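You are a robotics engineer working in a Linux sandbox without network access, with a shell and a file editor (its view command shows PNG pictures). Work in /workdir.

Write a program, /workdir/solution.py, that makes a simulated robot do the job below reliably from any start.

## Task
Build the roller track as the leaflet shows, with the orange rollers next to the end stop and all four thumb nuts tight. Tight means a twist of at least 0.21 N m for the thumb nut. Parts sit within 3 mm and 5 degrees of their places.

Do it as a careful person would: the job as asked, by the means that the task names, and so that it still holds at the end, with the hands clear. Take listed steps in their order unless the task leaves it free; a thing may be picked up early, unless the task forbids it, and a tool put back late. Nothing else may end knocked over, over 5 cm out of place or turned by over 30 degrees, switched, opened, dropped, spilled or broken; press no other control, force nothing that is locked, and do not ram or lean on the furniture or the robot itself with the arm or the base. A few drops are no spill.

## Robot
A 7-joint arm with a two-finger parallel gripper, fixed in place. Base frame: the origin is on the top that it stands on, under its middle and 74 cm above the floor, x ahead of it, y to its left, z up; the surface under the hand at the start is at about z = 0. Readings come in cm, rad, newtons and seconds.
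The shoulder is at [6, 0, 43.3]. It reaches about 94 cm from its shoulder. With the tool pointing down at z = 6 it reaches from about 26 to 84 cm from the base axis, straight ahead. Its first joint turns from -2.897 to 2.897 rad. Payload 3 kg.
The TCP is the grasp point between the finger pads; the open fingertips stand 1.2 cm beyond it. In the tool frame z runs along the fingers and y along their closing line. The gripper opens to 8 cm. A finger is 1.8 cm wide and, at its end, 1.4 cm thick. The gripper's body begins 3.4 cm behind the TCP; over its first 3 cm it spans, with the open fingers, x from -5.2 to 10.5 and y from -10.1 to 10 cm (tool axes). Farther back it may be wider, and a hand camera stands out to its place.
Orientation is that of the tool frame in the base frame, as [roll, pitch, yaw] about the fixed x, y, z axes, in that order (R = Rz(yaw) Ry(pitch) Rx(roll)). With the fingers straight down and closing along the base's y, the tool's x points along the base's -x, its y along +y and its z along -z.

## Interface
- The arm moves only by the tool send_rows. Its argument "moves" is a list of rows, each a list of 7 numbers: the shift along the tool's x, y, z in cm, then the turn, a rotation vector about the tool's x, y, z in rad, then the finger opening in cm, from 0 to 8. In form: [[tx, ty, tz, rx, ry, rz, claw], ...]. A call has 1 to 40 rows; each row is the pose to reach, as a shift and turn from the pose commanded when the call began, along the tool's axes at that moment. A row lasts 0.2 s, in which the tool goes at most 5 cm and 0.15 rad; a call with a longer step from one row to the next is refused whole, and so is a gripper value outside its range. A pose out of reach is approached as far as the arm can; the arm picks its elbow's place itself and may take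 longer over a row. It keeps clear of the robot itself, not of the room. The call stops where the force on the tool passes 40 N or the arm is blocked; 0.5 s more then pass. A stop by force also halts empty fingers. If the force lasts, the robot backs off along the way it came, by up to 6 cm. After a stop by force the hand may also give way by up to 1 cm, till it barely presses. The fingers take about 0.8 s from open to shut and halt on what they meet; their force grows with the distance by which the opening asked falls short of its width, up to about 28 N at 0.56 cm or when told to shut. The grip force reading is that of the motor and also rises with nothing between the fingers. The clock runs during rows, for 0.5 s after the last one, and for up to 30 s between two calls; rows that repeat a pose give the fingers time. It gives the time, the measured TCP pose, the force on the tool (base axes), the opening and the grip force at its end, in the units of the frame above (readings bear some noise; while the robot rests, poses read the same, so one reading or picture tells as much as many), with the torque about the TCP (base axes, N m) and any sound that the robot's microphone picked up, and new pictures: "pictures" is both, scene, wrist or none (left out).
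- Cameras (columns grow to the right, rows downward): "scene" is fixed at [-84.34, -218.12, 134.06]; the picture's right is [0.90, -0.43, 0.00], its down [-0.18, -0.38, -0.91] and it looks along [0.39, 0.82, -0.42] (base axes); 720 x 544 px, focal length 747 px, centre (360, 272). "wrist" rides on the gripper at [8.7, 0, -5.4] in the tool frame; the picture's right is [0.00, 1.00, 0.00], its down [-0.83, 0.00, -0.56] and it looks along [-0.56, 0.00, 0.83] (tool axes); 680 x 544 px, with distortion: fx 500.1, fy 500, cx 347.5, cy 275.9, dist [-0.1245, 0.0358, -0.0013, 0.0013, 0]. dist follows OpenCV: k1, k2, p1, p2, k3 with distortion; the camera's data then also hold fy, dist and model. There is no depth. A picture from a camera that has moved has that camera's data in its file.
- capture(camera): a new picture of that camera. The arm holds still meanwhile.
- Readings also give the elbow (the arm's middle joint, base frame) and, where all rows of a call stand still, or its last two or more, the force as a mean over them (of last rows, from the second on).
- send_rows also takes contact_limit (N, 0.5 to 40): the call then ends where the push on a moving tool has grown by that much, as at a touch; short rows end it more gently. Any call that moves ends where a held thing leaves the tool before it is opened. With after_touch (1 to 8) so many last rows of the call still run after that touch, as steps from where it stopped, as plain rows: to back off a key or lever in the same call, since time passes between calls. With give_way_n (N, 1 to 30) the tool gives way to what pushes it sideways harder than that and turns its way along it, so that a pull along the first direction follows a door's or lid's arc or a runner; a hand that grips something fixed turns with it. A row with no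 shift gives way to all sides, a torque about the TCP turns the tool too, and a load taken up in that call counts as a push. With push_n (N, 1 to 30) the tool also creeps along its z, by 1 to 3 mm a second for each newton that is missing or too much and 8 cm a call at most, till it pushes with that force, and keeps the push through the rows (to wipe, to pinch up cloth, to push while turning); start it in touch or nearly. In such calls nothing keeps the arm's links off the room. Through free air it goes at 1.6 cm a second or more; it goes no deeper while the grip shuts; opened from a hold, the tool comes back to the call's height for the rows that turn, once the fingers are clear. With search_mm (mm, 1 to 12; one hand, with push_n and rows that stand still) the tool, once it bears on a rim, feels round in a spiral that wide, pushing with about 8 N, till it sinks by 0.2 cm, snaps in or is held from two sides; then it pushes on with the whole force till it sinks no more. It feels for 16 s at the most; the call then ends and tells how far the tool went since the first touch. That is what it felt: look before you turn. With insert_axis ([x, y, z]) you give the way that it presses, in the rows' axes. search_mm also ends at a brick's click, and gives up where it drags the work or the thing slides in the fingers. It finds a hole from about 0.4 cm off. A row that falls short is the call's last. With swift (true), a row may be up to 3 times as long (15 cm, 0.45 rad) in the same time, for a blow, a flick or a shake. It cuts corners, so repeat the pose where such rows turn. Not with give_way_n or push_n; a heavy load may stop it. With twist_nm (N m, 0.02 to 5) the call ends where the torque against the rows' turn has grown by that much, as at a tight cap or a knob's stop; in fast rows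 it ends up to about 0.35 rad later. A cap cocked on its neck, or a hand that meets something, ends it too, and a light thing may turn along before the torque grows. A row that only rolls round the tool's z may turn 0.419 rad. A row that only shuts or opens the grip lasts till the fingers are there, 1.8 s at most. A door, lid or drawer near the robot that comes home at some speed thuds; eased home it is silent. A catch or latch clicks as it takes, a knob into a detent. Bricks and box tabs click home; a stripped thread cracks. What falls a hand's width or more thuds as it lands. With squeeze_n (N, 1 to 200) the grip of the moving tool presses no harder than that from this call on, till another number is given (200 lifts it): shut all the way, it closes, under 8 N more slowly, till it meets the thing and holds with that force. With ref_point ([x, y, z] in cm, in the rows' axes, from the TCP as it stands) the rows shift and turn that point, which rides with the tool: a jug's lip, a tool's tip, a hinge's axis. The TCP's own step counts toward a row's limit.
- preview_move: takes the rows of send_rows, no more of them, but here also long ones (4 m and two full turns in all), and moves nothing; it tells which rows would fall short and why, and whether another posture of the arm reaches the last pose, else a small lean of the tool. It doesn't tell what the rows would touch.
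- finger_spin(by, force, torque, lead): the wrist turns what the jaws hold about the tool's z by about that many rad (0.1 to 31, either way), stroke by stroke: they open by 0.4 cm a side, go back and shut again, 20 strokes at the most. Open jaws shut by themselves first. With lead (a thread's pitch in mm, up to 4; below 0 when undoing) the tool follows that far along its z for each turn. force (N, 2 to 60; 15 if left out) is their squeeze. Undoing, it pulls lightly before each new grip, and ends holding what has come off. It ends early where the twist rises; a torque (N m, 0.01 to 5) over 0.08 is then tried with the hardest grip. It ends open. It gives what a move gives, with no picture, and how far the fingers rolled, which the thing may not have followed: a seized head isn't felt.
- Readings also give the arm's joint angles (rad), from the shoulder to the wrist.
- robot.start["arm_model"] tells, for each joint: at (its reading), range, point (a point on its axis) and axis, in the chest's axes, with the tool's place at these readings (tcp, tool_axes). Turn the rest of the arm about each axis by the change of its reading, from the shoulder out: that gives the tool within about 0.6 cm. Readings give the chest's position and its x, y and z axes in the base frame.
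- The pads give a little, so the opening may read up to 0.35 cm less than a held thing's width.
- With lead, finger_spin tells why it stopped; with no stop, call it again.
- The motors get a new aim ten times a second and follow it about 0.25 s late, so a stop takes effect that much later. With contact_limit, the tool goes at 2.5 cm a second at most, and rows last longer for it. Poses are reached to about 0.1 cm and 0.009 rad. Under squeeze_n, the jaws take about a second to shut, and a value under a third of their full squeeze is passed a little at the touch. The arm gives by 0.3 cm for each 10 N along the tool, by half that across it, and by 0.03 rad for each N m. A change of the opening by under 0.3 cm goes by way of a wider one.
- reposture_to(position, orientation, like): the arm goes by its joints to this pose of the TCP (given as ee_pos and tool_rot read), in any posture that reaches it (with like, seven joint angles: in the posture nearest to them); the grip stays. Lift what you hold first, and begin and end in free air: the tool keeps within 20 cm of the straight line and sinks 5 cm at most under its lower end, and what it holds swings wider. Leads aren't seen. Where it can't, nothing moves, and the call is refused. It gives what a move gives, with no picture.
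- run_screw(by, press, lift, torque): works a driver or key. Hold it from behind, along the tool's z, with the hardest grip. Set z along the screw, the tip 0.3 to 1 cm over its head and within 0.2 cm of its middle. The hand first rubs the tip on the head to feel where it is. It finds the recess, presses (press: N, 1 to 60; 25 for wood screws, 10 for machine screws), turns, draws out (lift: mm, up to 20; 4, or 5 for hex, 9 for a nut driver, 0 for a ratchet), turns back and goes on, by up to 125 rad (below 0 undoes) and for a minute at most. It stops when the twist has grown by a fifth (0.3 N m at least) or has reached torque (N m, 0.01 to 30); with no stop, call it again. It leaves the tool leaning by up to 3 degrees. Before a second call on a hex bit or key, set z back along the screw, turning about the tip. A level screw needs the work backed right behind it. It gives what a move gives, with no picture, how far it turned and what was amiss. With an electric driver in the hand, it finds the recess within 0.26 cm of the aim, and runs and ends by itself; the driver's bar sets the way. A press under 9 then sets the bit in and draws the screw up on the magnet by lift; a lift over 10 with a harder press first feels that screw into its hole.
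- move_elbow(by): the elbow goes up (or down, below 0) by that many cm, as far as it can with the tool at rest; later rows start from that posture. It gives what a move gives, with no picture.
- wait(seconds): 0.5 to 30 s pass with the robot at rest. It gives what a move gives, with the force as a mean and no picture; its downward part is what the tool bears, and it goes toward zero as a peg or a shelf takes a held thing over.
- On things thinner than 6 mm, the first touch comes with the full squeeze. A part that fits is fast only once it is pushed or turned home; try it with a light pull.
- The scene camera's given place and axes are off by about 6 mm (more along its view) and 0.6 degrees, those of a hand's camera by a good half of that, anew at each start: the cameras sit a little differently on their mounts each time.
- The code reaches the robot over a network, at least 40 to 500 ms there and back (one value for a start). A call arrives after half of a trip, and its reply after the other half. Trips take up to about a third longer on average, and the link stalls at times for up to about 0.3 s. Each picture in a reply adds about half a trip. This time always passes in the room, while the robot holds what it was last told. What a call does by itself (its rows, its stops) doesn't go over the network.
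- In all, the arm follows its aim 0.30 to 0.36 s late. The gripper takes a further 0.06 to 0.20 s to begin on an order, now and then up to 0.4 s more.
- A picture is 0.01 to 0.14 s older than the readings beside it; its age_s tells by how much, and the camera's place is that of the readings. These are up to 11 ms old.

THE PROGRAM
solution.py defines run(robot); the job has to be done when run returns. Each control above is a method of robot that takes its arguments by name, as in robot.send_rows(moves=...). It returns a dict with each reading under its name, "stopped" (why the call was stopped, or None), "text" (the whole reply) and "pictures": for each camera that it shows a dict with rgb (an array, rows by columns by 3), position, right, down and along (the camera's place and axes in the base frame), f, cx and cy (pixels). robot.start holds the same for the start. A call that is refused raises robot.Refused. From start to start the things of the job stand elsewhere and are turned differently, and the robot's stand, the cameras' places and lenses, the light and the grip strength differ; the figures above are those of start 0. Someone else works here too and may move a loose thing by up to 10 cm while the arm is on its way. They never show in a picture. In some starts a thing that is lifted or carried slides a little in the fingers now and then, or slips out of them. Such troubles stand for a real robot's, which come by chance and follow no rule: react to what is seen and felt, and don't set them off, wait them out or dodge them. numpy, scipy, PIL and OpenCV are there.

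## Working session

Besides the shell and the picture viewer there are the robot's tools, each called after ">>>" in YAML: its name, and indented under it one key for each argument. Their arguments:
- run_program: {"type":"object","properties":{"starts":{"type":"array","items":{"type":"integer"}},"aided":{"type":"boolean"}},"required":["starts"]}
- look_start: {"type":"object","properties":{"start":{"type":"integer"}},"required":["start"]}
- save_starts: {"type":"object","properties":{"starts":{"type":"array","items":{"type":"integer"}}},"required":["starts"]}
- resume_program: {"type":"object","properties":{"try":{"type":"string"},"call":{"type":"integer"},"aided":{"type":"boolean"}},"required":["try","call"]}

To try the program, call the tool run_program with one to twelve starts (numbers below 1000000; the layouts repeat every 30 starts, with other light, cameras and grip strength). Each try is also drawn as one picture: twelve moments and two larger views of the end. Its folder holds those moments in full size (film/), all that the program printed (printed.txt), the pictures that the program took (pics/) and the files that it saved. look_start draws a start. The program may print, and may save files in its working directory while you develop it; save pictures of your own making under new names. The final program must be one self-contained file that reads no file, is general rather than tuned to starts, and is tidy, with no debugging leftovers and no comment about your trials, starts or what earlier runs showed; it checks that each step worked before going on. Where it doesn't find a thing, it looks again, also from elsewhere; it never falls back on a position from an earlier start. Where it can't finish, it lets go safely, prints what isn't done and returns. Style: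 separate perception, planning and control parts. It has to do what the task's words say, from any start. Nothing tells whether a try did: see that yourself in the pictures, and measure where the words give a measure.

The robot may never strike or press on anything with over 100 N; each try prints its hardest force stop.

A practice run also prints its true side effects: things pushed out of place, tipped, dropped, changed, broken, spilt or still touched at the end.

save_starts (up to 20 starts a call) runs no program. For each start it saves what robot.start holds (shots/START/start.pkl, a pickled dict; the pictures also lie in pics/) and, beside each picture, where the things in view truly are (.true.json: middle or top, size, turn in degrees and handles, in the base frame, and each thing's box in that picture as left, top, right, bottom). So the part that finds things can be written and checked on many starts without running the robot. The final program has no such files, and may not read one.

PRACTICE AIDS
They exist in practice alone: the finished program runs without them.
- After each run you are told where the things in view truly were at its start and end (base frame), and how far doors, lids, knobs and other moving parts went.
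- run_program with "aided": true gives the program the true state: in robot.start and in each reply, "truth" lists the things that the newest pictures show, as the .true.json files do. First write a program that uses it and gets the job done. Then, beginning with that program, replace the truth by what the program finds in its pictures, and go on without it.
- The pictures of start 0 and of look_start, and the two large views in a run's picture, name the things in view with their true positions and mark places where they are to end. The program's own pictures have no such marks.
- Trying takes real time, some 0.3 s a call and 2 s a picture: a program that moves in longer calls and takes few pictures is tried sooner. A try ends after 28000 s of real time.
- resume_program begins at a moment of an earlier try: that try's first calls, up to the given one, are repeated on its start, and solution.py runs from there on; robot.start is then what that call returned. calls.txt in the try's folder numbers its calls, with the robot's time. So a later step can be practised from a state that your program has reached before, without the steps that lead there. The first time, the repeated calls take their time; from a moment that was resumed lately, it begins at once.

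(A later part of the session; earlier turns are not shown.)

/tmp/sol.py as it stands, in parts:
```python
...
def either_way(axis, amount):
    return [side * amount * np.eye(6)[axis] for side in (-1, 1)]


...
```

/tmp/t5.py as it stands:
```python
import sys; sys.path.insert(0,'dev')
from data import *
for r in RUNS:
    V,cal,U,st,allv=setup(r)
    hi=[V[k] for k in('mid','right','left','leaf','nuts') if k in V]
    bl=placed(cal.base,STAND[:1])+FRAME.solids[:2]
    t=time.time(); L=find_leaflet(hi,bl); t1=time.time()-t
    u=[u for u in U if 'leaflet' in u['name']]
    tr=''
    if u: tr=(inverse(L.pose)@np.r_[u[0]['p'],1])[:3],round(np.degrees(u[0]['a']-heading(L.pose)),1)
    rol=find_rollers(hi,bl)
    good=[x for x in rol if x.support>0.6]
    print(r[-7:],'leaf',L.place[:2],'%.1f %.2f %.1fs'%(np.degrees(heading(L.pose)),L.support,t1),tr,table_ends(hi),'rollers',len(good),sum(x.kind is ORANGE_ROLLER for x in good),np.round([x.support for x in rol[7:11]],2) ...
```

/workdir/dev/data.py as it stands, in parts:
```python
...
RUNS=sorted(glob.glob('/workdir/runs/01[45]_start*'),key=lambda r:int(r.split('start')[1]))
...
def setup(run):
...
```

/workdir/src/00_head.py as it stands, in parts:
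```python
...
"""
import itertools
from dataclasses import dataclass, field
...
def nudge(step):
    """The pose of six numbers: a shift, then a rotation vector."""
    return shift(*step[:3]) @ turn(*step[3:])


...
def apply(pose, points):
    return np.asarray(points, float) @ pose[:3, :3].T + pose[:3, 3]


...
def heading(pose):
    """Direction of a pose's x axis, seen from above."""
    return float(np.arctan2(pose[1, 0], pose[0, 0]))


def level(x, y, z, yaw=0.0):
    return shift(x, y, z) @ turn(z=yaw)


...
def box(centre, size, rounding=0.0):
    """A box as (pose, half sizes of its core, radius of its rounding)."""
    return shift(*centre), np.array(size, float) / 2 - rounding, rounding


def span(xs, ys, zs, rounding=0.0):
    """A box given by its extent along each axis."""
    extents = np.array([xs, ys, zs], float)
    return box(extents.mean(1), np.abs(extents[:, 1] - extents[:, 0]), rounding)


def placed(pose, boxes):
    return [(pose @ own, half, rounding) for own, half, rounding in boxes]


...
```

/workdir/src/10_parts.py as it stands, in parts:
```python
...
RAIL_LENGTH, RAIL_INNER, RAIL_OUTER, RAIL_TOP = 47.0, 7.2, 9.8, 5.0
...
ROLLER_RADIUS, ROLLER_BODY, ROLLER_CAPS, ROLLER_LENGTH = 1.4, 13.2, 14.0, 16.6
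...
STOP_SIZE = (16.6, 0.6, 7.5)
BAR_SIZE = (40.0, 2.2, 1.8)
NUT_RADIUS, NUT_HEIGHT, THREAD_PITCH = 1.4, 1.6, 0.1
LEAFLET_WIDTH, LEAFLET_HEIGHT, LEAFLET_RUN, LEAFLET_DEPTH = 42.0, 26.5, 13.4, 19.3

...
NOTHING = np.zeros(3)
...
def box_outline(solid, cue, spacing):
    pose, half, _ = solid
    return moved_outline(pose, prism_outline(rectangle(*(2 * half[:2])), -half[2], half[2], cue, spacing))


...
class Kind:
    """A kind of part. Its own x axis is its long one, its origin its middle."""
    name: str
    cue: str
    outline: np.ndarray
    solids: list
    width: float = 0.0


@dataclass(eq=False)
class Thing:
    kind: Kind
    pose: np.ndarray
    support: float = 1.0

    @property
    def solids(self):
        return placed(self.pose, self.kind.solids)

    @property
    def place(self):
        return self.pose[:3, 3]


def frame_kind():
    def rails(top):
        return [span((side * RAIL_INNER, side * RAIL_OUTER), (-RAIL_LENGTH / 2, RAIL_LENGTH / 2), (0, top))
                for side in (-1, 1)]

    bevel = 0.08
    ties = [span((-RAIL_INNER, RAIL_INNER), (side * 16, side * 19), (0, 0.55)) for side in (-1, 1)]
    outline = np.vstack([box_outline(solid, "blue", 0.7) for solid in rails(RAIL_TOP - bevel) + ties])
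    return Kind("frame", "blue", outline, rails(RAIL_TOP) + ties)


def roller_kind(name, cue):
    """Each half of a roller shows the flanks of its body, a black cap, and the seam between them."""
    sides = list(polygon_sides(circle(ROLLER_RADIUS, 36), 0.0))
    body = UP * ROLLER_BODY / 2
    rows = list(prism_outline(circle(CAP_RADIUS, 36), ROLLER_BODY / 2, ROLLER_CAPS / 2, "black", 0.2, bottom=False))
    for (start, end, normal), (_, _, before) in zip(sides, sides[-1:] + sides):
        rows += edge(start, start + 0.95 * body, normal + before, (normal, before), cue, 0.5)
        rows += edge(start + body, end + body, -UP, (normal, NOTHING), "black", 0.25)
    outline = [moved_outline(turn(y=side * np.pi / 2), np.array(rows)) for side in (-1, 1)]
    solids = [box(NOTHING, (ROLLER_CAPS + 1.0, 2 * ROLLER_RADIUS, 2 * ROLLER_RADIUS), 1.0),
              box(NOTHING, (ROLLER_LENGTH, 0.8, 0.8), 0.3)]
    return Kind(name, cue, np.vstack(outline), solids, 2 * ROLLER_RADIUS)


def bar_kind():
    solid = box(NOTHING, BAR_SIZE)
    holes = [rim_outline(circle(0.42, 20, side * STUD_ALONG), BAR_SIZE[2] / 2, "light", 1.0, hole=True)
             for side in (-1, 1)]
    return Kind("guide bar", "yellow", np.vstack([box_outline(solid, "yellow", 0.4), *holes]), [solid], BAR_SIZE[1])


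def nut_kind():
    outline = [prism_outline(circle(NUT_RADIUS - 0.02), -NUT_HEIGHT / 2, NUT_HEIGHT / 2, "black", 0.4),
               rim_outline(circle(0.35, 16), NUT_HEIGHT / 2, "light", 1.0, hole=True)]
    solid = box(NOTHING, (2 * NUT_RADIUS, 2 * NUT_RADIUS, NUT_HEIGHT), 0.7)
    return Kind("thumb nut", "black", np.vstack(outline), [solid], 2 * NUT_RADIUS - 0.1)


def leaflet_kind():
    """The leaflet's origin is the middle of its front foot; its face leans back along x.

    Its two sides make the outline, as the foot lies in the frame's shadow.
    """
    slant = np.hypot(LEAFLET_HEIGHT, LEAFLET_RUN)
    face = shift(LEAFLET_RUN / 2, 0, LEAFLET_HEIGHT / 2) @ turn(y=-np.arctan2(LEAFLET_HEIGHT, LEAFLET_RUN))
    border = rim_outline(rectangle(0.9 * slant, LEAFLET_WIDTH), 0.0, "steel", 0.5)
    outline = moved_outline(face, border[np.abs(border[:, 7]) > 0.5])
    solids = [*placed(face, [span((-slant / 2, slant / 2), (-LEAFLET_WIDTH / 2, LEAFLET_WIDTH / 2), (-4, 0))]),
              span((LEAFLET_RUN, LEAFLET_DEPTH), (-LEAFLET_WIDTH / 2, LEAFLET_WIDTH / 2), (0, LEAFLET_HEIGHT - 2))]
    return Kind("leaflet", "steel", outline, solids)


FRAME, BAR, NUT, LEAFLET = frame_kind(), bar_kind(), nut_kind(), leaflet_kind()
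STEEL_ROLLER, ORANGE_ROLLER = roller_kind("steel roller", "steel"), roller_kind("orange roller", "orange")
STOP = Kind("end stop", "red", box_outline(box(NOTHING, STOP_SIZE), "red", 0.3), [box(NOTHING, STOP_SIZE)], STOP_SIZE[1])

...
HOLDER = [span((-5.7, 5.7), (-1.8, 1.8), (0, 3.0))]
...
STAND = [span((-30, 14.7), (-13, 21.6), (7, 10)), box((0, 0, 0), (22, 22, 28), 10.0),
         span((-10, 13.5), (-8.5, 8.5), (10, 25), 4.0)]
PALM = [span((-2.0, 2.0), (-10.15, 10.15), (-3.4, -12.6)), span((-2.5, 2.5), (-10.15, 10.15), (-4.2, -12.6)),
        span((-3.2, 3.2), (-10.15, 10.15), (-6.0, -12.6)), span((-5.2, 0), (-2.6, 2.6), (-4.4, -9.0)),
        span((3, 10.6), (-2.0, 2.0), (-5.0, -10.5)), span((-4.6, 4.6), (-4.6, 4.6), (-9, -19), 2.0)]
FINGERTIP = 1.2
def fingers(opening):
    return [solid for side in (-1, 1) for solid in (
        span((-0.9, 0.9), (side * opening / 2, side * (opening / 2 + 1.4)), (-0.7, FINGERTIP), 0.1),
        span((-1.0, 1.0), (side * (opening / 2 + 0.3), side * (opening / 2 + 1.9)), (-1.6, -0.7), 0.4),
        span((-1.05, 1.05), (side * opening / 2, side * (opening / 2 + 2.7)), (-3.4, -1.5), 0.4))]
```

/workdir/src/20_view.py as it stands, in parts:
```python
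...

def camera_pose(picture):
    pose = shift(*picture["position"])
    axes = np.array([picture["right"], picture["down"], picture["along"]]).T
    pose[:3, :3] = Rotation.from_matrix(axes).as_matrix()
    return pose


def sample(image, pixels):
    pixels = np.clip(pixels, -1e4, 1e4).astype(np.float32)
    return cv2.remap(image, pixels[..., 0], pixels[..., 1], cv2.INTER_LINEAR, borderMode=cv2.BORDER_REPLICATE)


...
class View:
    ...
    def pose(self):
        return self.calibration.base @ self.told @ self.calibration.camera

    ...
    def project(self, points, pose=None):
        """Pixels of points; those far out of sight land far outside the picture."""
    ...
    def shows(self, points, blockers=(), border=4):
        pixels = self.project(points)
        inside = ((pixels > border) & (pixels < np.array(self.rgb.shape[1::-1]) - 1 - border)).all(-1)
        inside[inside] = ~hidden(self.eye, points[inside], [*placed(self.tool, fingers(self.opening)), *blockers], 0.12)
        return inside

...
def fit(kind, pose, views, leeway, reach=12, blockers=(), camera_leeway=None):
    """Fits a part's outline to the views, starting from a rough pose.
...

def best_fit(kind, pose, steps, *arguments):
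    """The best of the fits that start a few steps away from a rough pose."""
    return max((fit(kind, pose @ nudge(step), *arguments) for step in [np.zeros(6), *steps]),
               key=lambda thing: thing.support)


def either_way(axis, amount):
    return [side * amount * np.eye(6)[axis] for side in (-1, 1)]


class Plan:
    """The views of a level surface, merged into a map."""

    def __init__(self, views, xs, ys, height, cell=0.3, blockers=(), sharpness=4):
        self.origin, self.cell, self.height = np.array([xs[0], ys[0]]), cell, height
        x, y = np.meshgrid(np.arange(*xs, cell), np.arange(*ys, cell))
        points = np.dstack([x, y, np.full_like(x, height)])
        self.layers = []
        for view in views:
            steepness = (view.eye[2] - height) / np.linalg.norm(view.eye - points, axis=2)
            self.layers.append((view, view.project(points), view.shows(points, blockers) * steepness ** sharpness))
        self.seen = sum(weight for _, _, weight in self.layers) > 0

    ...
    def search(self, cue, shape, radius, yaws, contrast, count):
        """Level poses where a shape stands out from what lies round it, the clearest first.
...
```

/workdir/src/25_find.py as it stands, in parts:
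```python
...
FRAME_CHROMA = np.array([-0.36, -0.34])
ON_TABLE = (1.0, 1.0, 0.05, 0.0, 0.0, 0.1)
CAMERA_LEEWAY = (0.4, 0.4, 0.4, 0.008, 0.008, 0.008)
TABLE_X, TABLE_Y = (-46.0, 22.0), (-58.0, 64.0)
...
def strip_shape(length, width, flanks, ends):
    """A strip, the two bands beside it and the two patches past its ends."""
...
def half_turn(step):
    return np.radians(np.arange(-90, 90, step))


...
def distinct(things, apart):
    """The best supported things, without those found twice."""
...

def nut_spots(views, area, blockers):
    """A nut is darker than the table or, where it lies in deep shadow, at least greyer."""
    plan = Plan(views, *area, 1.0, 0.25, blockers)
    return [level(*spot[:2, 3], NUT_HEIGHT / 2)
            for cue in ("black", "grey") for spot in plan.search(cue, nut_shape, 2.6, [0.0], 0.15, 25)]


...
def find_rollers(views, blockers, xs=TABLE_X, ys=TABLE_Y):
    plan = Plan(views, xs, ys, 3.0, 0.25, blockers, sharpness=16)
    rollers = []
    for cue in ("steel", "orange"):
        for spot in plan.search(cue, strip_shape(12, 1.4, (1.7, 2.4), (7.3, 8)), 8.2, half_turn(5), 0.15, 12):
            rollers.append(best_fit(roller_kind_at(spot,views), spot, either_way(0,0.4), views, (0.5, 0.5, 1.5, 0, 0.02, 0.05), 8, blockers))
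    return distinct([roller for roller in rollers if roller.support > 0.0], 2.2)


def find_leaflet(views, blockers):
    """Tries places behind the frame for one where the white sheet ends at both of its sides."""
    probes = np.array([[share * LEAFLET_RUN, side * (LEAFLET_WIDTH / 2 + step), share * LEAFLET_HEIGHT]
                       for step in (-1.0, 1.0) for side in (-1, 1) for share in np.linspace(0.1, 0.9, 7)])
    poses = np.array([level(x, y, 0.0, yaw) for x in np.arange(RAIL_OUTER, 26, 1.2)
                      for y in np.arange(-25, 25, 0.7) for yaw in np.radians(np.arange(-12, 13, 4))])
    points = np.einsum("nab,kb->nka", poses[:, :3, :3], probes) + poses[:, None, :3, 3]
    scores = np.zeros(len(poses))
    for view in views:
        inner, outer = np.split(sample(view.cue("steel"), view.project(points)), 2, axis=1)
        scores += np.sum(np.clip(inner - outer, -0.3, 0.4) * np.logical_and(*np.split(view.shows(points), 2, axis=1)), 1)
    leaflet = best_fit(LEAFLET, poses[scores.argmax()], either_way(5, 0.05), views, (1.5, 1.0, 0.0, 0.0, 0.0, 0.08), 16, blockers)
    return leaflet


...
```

```bash
cd /workdir; sed -i 's/= 42.0, 26.5, 13.4, 19.3/= 42.0, 26.5, 15.3, 19.6/' src/10_parts.py; python - <<'E'
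p='src/25_find.py'; s=open(p).read()
s=s.replace("8.2, half_turn(5), 0.15, 12)","8.2, half_turn(3), 0.15, 12)").replace("spot, either_way(0,0.4), views","spot, either_way(0,0.4)+either_way(5,0.06), views").replace("np.arange(RAIL_OUTER, 26, 1.2)","np.arange(RAIL_OUTER - 0.5, 26, 1.2)")
open(p,'w').write(s)
E
sed -i "s/rol=find_rollers(hi,bl)/t=time.time(); rol=find_rollers(hi+[V[k] for k in ('rackA','rackB') if k in V],bl); t1=time.time()-t/; s/\[:2\].max() for u in U/.max() for u in U/" /tmp/t5.py; python /tmp/t5.py | sed 's/np.float64//g'
```

```text
_start1 leaf [10.5   5.33] 1.1 1.00 10.8s  [(-60.5), (60.0)] rollers 9 2 [0.85 0.76] err 0.19
_start3 leaf [10.8  11.75] 0.3 1.00 10.2s  [(-60.5), (60.0)] rollers 9 2 [0.84 0.8  0.29] err 0.08
_start4 leaf [ 9.97 -3.3 ] 0.1 1.00 10.6s (array([ 9.95, -0.01, 13.17]), (-90.1)) [(-60.0), (60.0)] rollers 9 2 [0.83 0.77] err 0.15
_start9 leaf [10.12  1.63] 0.9 0.96 11.8s (array([ 9.97, -0.01, 13.19]), (-89.9)) [(-60.0), (60.5)] rollers 9 2 [0.84 0.84] err 0.09
start12 leaf [11.12 -6.69] -0.1 0.98 11.5s (array([ 9.99, -0.05, 13.24]), (-89.9)) [(-60.5), (60.5)] rollers 9 2 [0.79 0.65 0.35] err 0.4
start13 leaf [11.01  2.74] -2.3 0.99 11.6s (array([ 9.93, -0.07, 13.15]), (-89.7)) [(-60.5), (60.0)] rollers 9 2 [0.79 0.68 0.4 ] err 0.53
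start16 leaf [12.32 -2.33] -0.8 1.00 11.5s  [(-60.5), (60.0)] rollers 9 2 [0.83 0.77] err 0.12
start17 leaf [12.56  0.5 ] 0.5 0.99 12.2s  [(-60.5), (60.0)] rollers 9 2 [0.85 0.83 0.36] err 0.07
start18 leaf [10.96 -1.72] -2.0 0.98 12.1s  [(-60.5), (60.0)] rollers 9 2 [0.85 0.75 0.41] err 0.18
start19 leaf [12.12 -0.41] -0.2 0.98 11.7s (array([ 9.98,  0.  , 13.15]), (-89.8)) [(-60.5), (60.5)] rollers 9 2 [0.86 0.86] err 0.14
start20 leaf [11.21 -5.54] -2.5 0.99 11.8s (array([ 9.98,  0.06, 13.21]), (-89.5)) [(-60.0), (60.0)] rollers 9 2 [0.86 0.85] err 0.07
start23 leaf [11.55  1.37] 5.3 0.98 11.1s (array([ 9.91,  0.  , 13.21]), (-90.3)) [(-60.5), (60.0)] rollers 9 2 [0.84 0.83] err 0.07
start27 leaf [ 9.89 -2.25] -0.3 0.98 11.0s (array([ 9.92, -0.03, 13.22]), (-89.7)) [(-60.5), (60.0)] rollers 9 2 [0.84 0.79] err 0.13
```

```bash
cd /workdir; python - <<'E'
p='src/10_parts.py'; s=open(p).read()
s=s.replace('''    """A kind of part. Its own x axis is its long one, its origin its middle."""
    name: str
    cue: str
    outline: np.ndarray
    solids: list
    width: float = 0.0
''','''    """A kind of part. Its own x axis is its long one, its origin its middle."""
    name: str
    outline: np.ndarray
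    solids: list
    width: float = 0.0
    height: float = 0.0
    symmetry: int = 2
''')
s=s.replace('Kind("frame", "blue", outline,','Kind("frame", outline,')
s=s.replace('''    solids = [box(NOTHING, (ROLLER_CAPS + 1.0, 2 * ROLLER_RADIUS, 2 * ROLLER_RADIUS), 1.0),
              box(NOTHING, (ROLLER_LENGTH, 0.8, 0.8), 0.3)]
    return Kind(name, cue, np.vstack(outline), solids, 2 * ROLLER_RADIUS)''','''    solids = [box(NOTHING, (ROLLER_CAPS + 1.4, 2.6, 2.6), 1.3), box(NOTHING, (ROLLER_LENGTH, 0.8, 0.8), 0.3)]
    return Kind(name, np.vstack(outline), solids, 2 * ROLLER_RADIUS, 2 * ROLLER_RADIUS)''')
s=s.replace('''Kind("guide bar", "yellow", np.vstack([box_outline(solid, "yellow", 0.4), *holes]), [solid], BAR_SIZE[1])''','''Kind("guide bar", np.vstack([box_outline(solid, "yellow", 0.4), *holes]), [solid], *BAR_SIZE[1:])''')
s=s.replace('''Kind("thumb nut", "black", np.vstack(outline), [solid], 2 * NUT_RADIUS - 0.1)''','''Kind("thumb nut", np.vstack(outline), [solid], 2 * NUT_RADIUS - 0.1, NUT_HEIGHT, 12)''')
s=s.replace('Kind("leaflet", "steel", outline, solids)','Kind("leaflet", outline, solids)')
s=s.replace('''STOP = Kind("end stop", "red", box_outline(box(NOTHING, STOP_SIZE), "red", 0.3), [box(NOTHING, STOP_SIZE)], STOP_SIZE[1])''','''STOP = Kind("end stop", box_outline(box(NOTHING, STOP_SIZE), "red", 0.3), [box(NOTHING, STOP_SIZE)], *STOP_SIZE[1:])
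ROLLERS = (STEEL_ROLLER, ORANGE_ROLLER)''')
s=s.replace('''         span((-10, 13.5), (-8.5, 8.5), (10, 25), 4.0)]''','''         span((-10, 13.5), (-8.0, 8.0), (4, 50), 7.0)]''')
s=s.replace('''span((-4.6, 4.6), (-4.6, 4.6), (-9, -19), 2.0)]''','''span((-6.0, 6.0), (-6.0, 6.0), (-9, -29), 4.0)]''')
s+='''

def hand(opening):
    return PALM + fingers(opening)
'''
open(p,'w').write(s)

p='src/20_view.py'; s=open(p).read()
s=s.replace('''    @property
    def eye(self):
        return self.pose[:3, 3]
''','''    @property
    def eye(self):
        return self.pose[:3, 3]

    def suited_to(self, place):
        """This view, made coarser if the place is so near that edges would look blunt."""
        factor = np.linalg.norm(place - self.eye) * FINEST_GRAIN / self.focal[0]
        if factor > 0.8:
            return self
        view = copy.copy(self)
        view.rgb = cv2.resize(self.rgb, None, fx=factor, fy=factor, interpolation=cv2.INTER_AREA)
        view.focal, view.centre, view._cues = self.focal * factor, (self.centre + 0.5) * factor - 0.5, {}
        return view
''')
s=s.replace('''def camera_pose(picture):''','''FINEST_GRAIN = 26  # pixels to the cm


def camera_pose(picture):''')
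old=s[s.index('def best_fit'):s.index('def either_way')]
s=s.replace(old,'''def best_fit(kind, pose, steps, views, leeway, reach, blockers):
    """The best of the fits that start from a rough pose, and from a few steps away from it."""
    probes = apply(pose, kind.outline[::7, :3])
    views = [view for view in views if view.shows(probes, blockers).mean() > 0.1]
    best = Thing(kind, pose, 0.0)
    for step in [np.zeros(6), *steps] if views else []:
        best = max(best, fit(kind, pose @ nudge(step), views, leeway, reach, blockers), key=lambda thing: thing.support)
        if best.support > 0.83:
            break
    return best


''')
open(p,'w').write(s)
s=open('src/00_head.py').read().replace('import itertools','import copy\nimport itertools'); open('src/00_head.py','w').write(s)

p='src/25_find.py'; s=open(p).read()
s=s.replace('ON_TABLE = (1.0, 1.0, 0.05, 0.0, 0.0, 0.1)\n','')
old=s[s.index('def nut_spots'):s.index('def find_leaflet')]
s=s.replace(old,'''@dataclass(frozen=True)
class Looks:
    """How a kind of part is searched for, and when a fit is believed."""
    cues: tuple
    shape: callable
    radius: float
    yaws: np.ndarray
    usual_height: float
    leeway: tuple
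    steps: list
    reach: int
    support: float


def roller_looks(cue):
    return Looks((cue,), strip_shape(12, 1.4, (1.7, 2.4), (7.3, 8)), 8.2, half_turn(3), 2.35,
                 (0.5, 0.5, 0.08, 0, 0, 0.05), either_way(0, 0.4) + either_way(5, 0.06), 8, 0.6)


LOOKS = {
    STEEL_ROLLER: roller_looks("steel"),
    ORANGE_ROLLER: roller_looks("orange"),
    STOP: Looks(("red",), strip_shape(15, 1.0, (4.5, 5.5), (10, 12)), 13, half_turn(4), 4.35,
                (1, 1, 0.2, 0.03, 0.01, 0.1), either_way(1, 1.0), 20, 0.65),
    BAR: Looks(("yellow",), strip_shape(39, 1.6, (1.9, 2.8), (20.7, 22.5)), 23, half_turn(2), 0.85,
               (1, 1, 0.05, 0, 0, 0.1), either_way(0, 1.2), 14, 0.68),
    # A nut is darker than the table or, where it lies in deep shadow, at least greyer.
    NUT: Looks(("black", "grey"), nut_shape, 2.6, np.zeros(1), 0.75, (0.5, 0.5, 0.05, 0, 0, 0), [], 8, 0.7),
}
ASKEW = np.array([0, 0, 1.0, 0, 0.1, 0])


def is_orange(thing, views):
    points = apply(thing.pose, [[x, 0, 0] for x in np.linspace(-5, 5, 11)])
    shades = np.concatenate([sample(view.cue("orange"), view.project(points)[None])[0, view.shows(points)]
                             for view in views])
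    return len(shades) > 0 and np.median(shades) > 0.9


def refit(thing, views, blockers, extra_leeway=0.0):
    """The thing as the views show it near its known pose, or None if it is not there."""
    kind, looks = thing.kind, LOOKS[thing.kind]
    views = [view.suited_to(thing.place) for view in views]
    found = best_fit(kind, thing.pose, looks.steps, views, np.add(looks.leeway, extra_leeway), looks.reach, blockers)
    if found.support < looks.support or (kind in ROLLERS and is_orange(found, views) != (kind is ORANGE_ROLLER)):
        return None
    return found


def find(kind, views, blockers, askew=False):
    """The parts of a kind that lie as they usually do or, if askew, at any height."""
    looks, found = LOOKS[kind], []
    for height in np.arange(kind.height / 2, 8.0, 1.6) if askew else [looks.usual_height]:
        plan = Plan(views, TABLE_X, TABLE_Y, height + 0.3 * kind.height / 2, 0.4 if looks.radius > 10 else 0.25, blockers)
        for cue in looks.cues:
            for spot in plan.search(cue, looks.shape, looks.radius, looks.yaws, 0.15, int(6 + 50 / looks.radius)):
                rough = Thing(kind, level(*spot[:2, 3], height, heading(spot)))
                found.append(refit(rough, views, blockers, ASKEW * askew))
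    return distinct([thing for thing in found if thing], 0.8 * max(kind.width, 2.2))


''')
s=s.replace('''(1.5, 1.0, 0.0, 0.0, 0.0, 0.08), 16, blockers)
    return leaflet''','''(1.5, 1.0, 0.0, 0.0, 0.0, 0.08), 16, blockers)
    return leaflet if leaflet.support > 0.6 else None''')
open(p,'w').write(s)
s=open('src/20_view.py').read().replace("blockers=(), sharpness=4):","blockers=()):").replace("steepness ** sharpness","steepness ** 10"); open('src/20_view.py','w').write(s)
E
cat > /tmp/t5.py <<'E'
import sys; sys.path.insert(0,'dev')
from data import *
for r in RUNS:
    V,cal,U,st,allv=setup(r)
    hi=[V[k] for k in('mid','right','left','leaf','nuts') if k in V]
    bl=placed(cal.base,STAND[:1])+FRAME.solids[:2]
    L=find_leaflet(hi,bl); bl+=L.solids; out=[]; t=time.time()
    for k,n in ((STEEL_ROLLER,'steel'),(ORANGE_ROLLER,'brake'),(STOP,'stop'),(BAR,'bar'),(NUT,'nut')):
        F=find(k,hi,bl); T=[u for u in U if n in u['name']]
        if k is STOP: bl+=placed(level(*F[0].place[:2],0,heading(F[0].pose)),HOLDER)
        bl=bl+[s for x in F for s in x.solids] if k is not STEEL_ROLLER else bl
        if k is STEEL_ROLLER: keep=F
        if k is ORANGE_ROLLER: bl=bl+[s for x in keep for s in x.solids]
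        out.append('%s %d/%d s%.2f e%.2f'%(n,len(F),len(T),min(x.support for x in F),max(min(np.abs(x.place-u['p'])[:2].max() for u in T) for x in F)))
    print(r[-7:],' | '.join(out),'%.0fs'%(time.time()-t))
E
python /tmp/t5.py
```

```text
_start1 steel 7/7 s0.70 e0.10 | brake 2/2 s0.82 e0.07 | stop 1/1 s0.99 e0.04 | bar 2/2 s0.99 e0.06 | nut 5/4 s0.72 e51.21 16s
_start3 steel 7/7 s0.80 e0.08 | brake 2/2 s0.82 e0.10 | stop 1/1 s0.96 e0.06 | bar 2/2 s0.99 e0.05 | nut 4/4 s0.91 e0.08 16s
_start4 steel 7/7 s0.72 e0.11 | brake 2/2 s0.81 e0.12 | stop 1/1 s0.87 e0.08 | bar 2/2 s0.98 e0.08 | nut 4/4 s0.94 e0.05 16s
_start9 steel 7/7 s0.81 e0.06 | brake 2/2 s0.81 e0.06 | stop 1/1 s0.95 e0.05 | bar 2/2 s0.98 e0.05 | nut 4/4 s0.88 e0.06 15s
start12 steel 7/7 s0.83 e0.05 | brake 2/2 s0.75 e0.05 | stop 1/1 s0.94 e0.13 | bar 2/2 s0.99 e0.05 | nut 4/4 s0.91 e0.08 14s
start13 steel 7/7 s0.82 e0.09 | brake 2/2 s0.79 e0.06 | stop 1/1 s0.99 e0.07 | bar 2/2 s0.99 e0.10 | nut 4/4 s0.78 e0.20 14s
start16 steel 7/7 s0.76 e0.07 | brake 2/2 s0.83 e0.04 | stop 1/1 s0.88 e0.01 | bar 2/2 s0.99 e0.08 | nut 4/4 s0.94 e0.09 14s
start17 steel 7/7 s0.83 e0.08 | brake 2/2 s0.79 e0.10 | stop 1/1 s0.98 e0.07 | bar 2/2 s0.99 e0.04 | nut 4/4 s0.86 e0.07 16s
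start18 steel 7/7 s0.70 e0.09 | brake 2/2 s0.82 e0.06 | stop 1/1 s0.89 e0.04 | bar 2/2 s0.87 e0.07 | nut 5/4 s0.72 e52.52 16s
start19 steel 7/7 s0.84 e0.05 | brake 2/2 s0.85 e0.07 | stop 1/1 s0.90 e0.07 | bar 2/2 s0.99 e0.04 | nut 4/4 s0.91 e0.05 14s
start20 steel 7/7 s0.84 e0.06 | brake 2/2 s0.80 e0.04 | stop 1/1 s0.99 e0.02 | bar 2/2 s0.92 e0.05 | nut 4/4 s0.96 e0.06 17s
start23 steel 7/7 s0.80 e0.08 | brake 2/2 s0.83 e0.03 | stop 1/1 s0.99 e0.10 | bar 2/2 s0.90 e0.06 | nut 4/4 s0.95 e0.07 18s
start27 steel 7/7 s0.76 e0.04 | brake 2/2 s0.84 e0.05 | stop 1/1 s0.89 e0.04 | bar 2/2 s0.96 e0.05 | nut 4/4 s0.91 e0.09 17s
```

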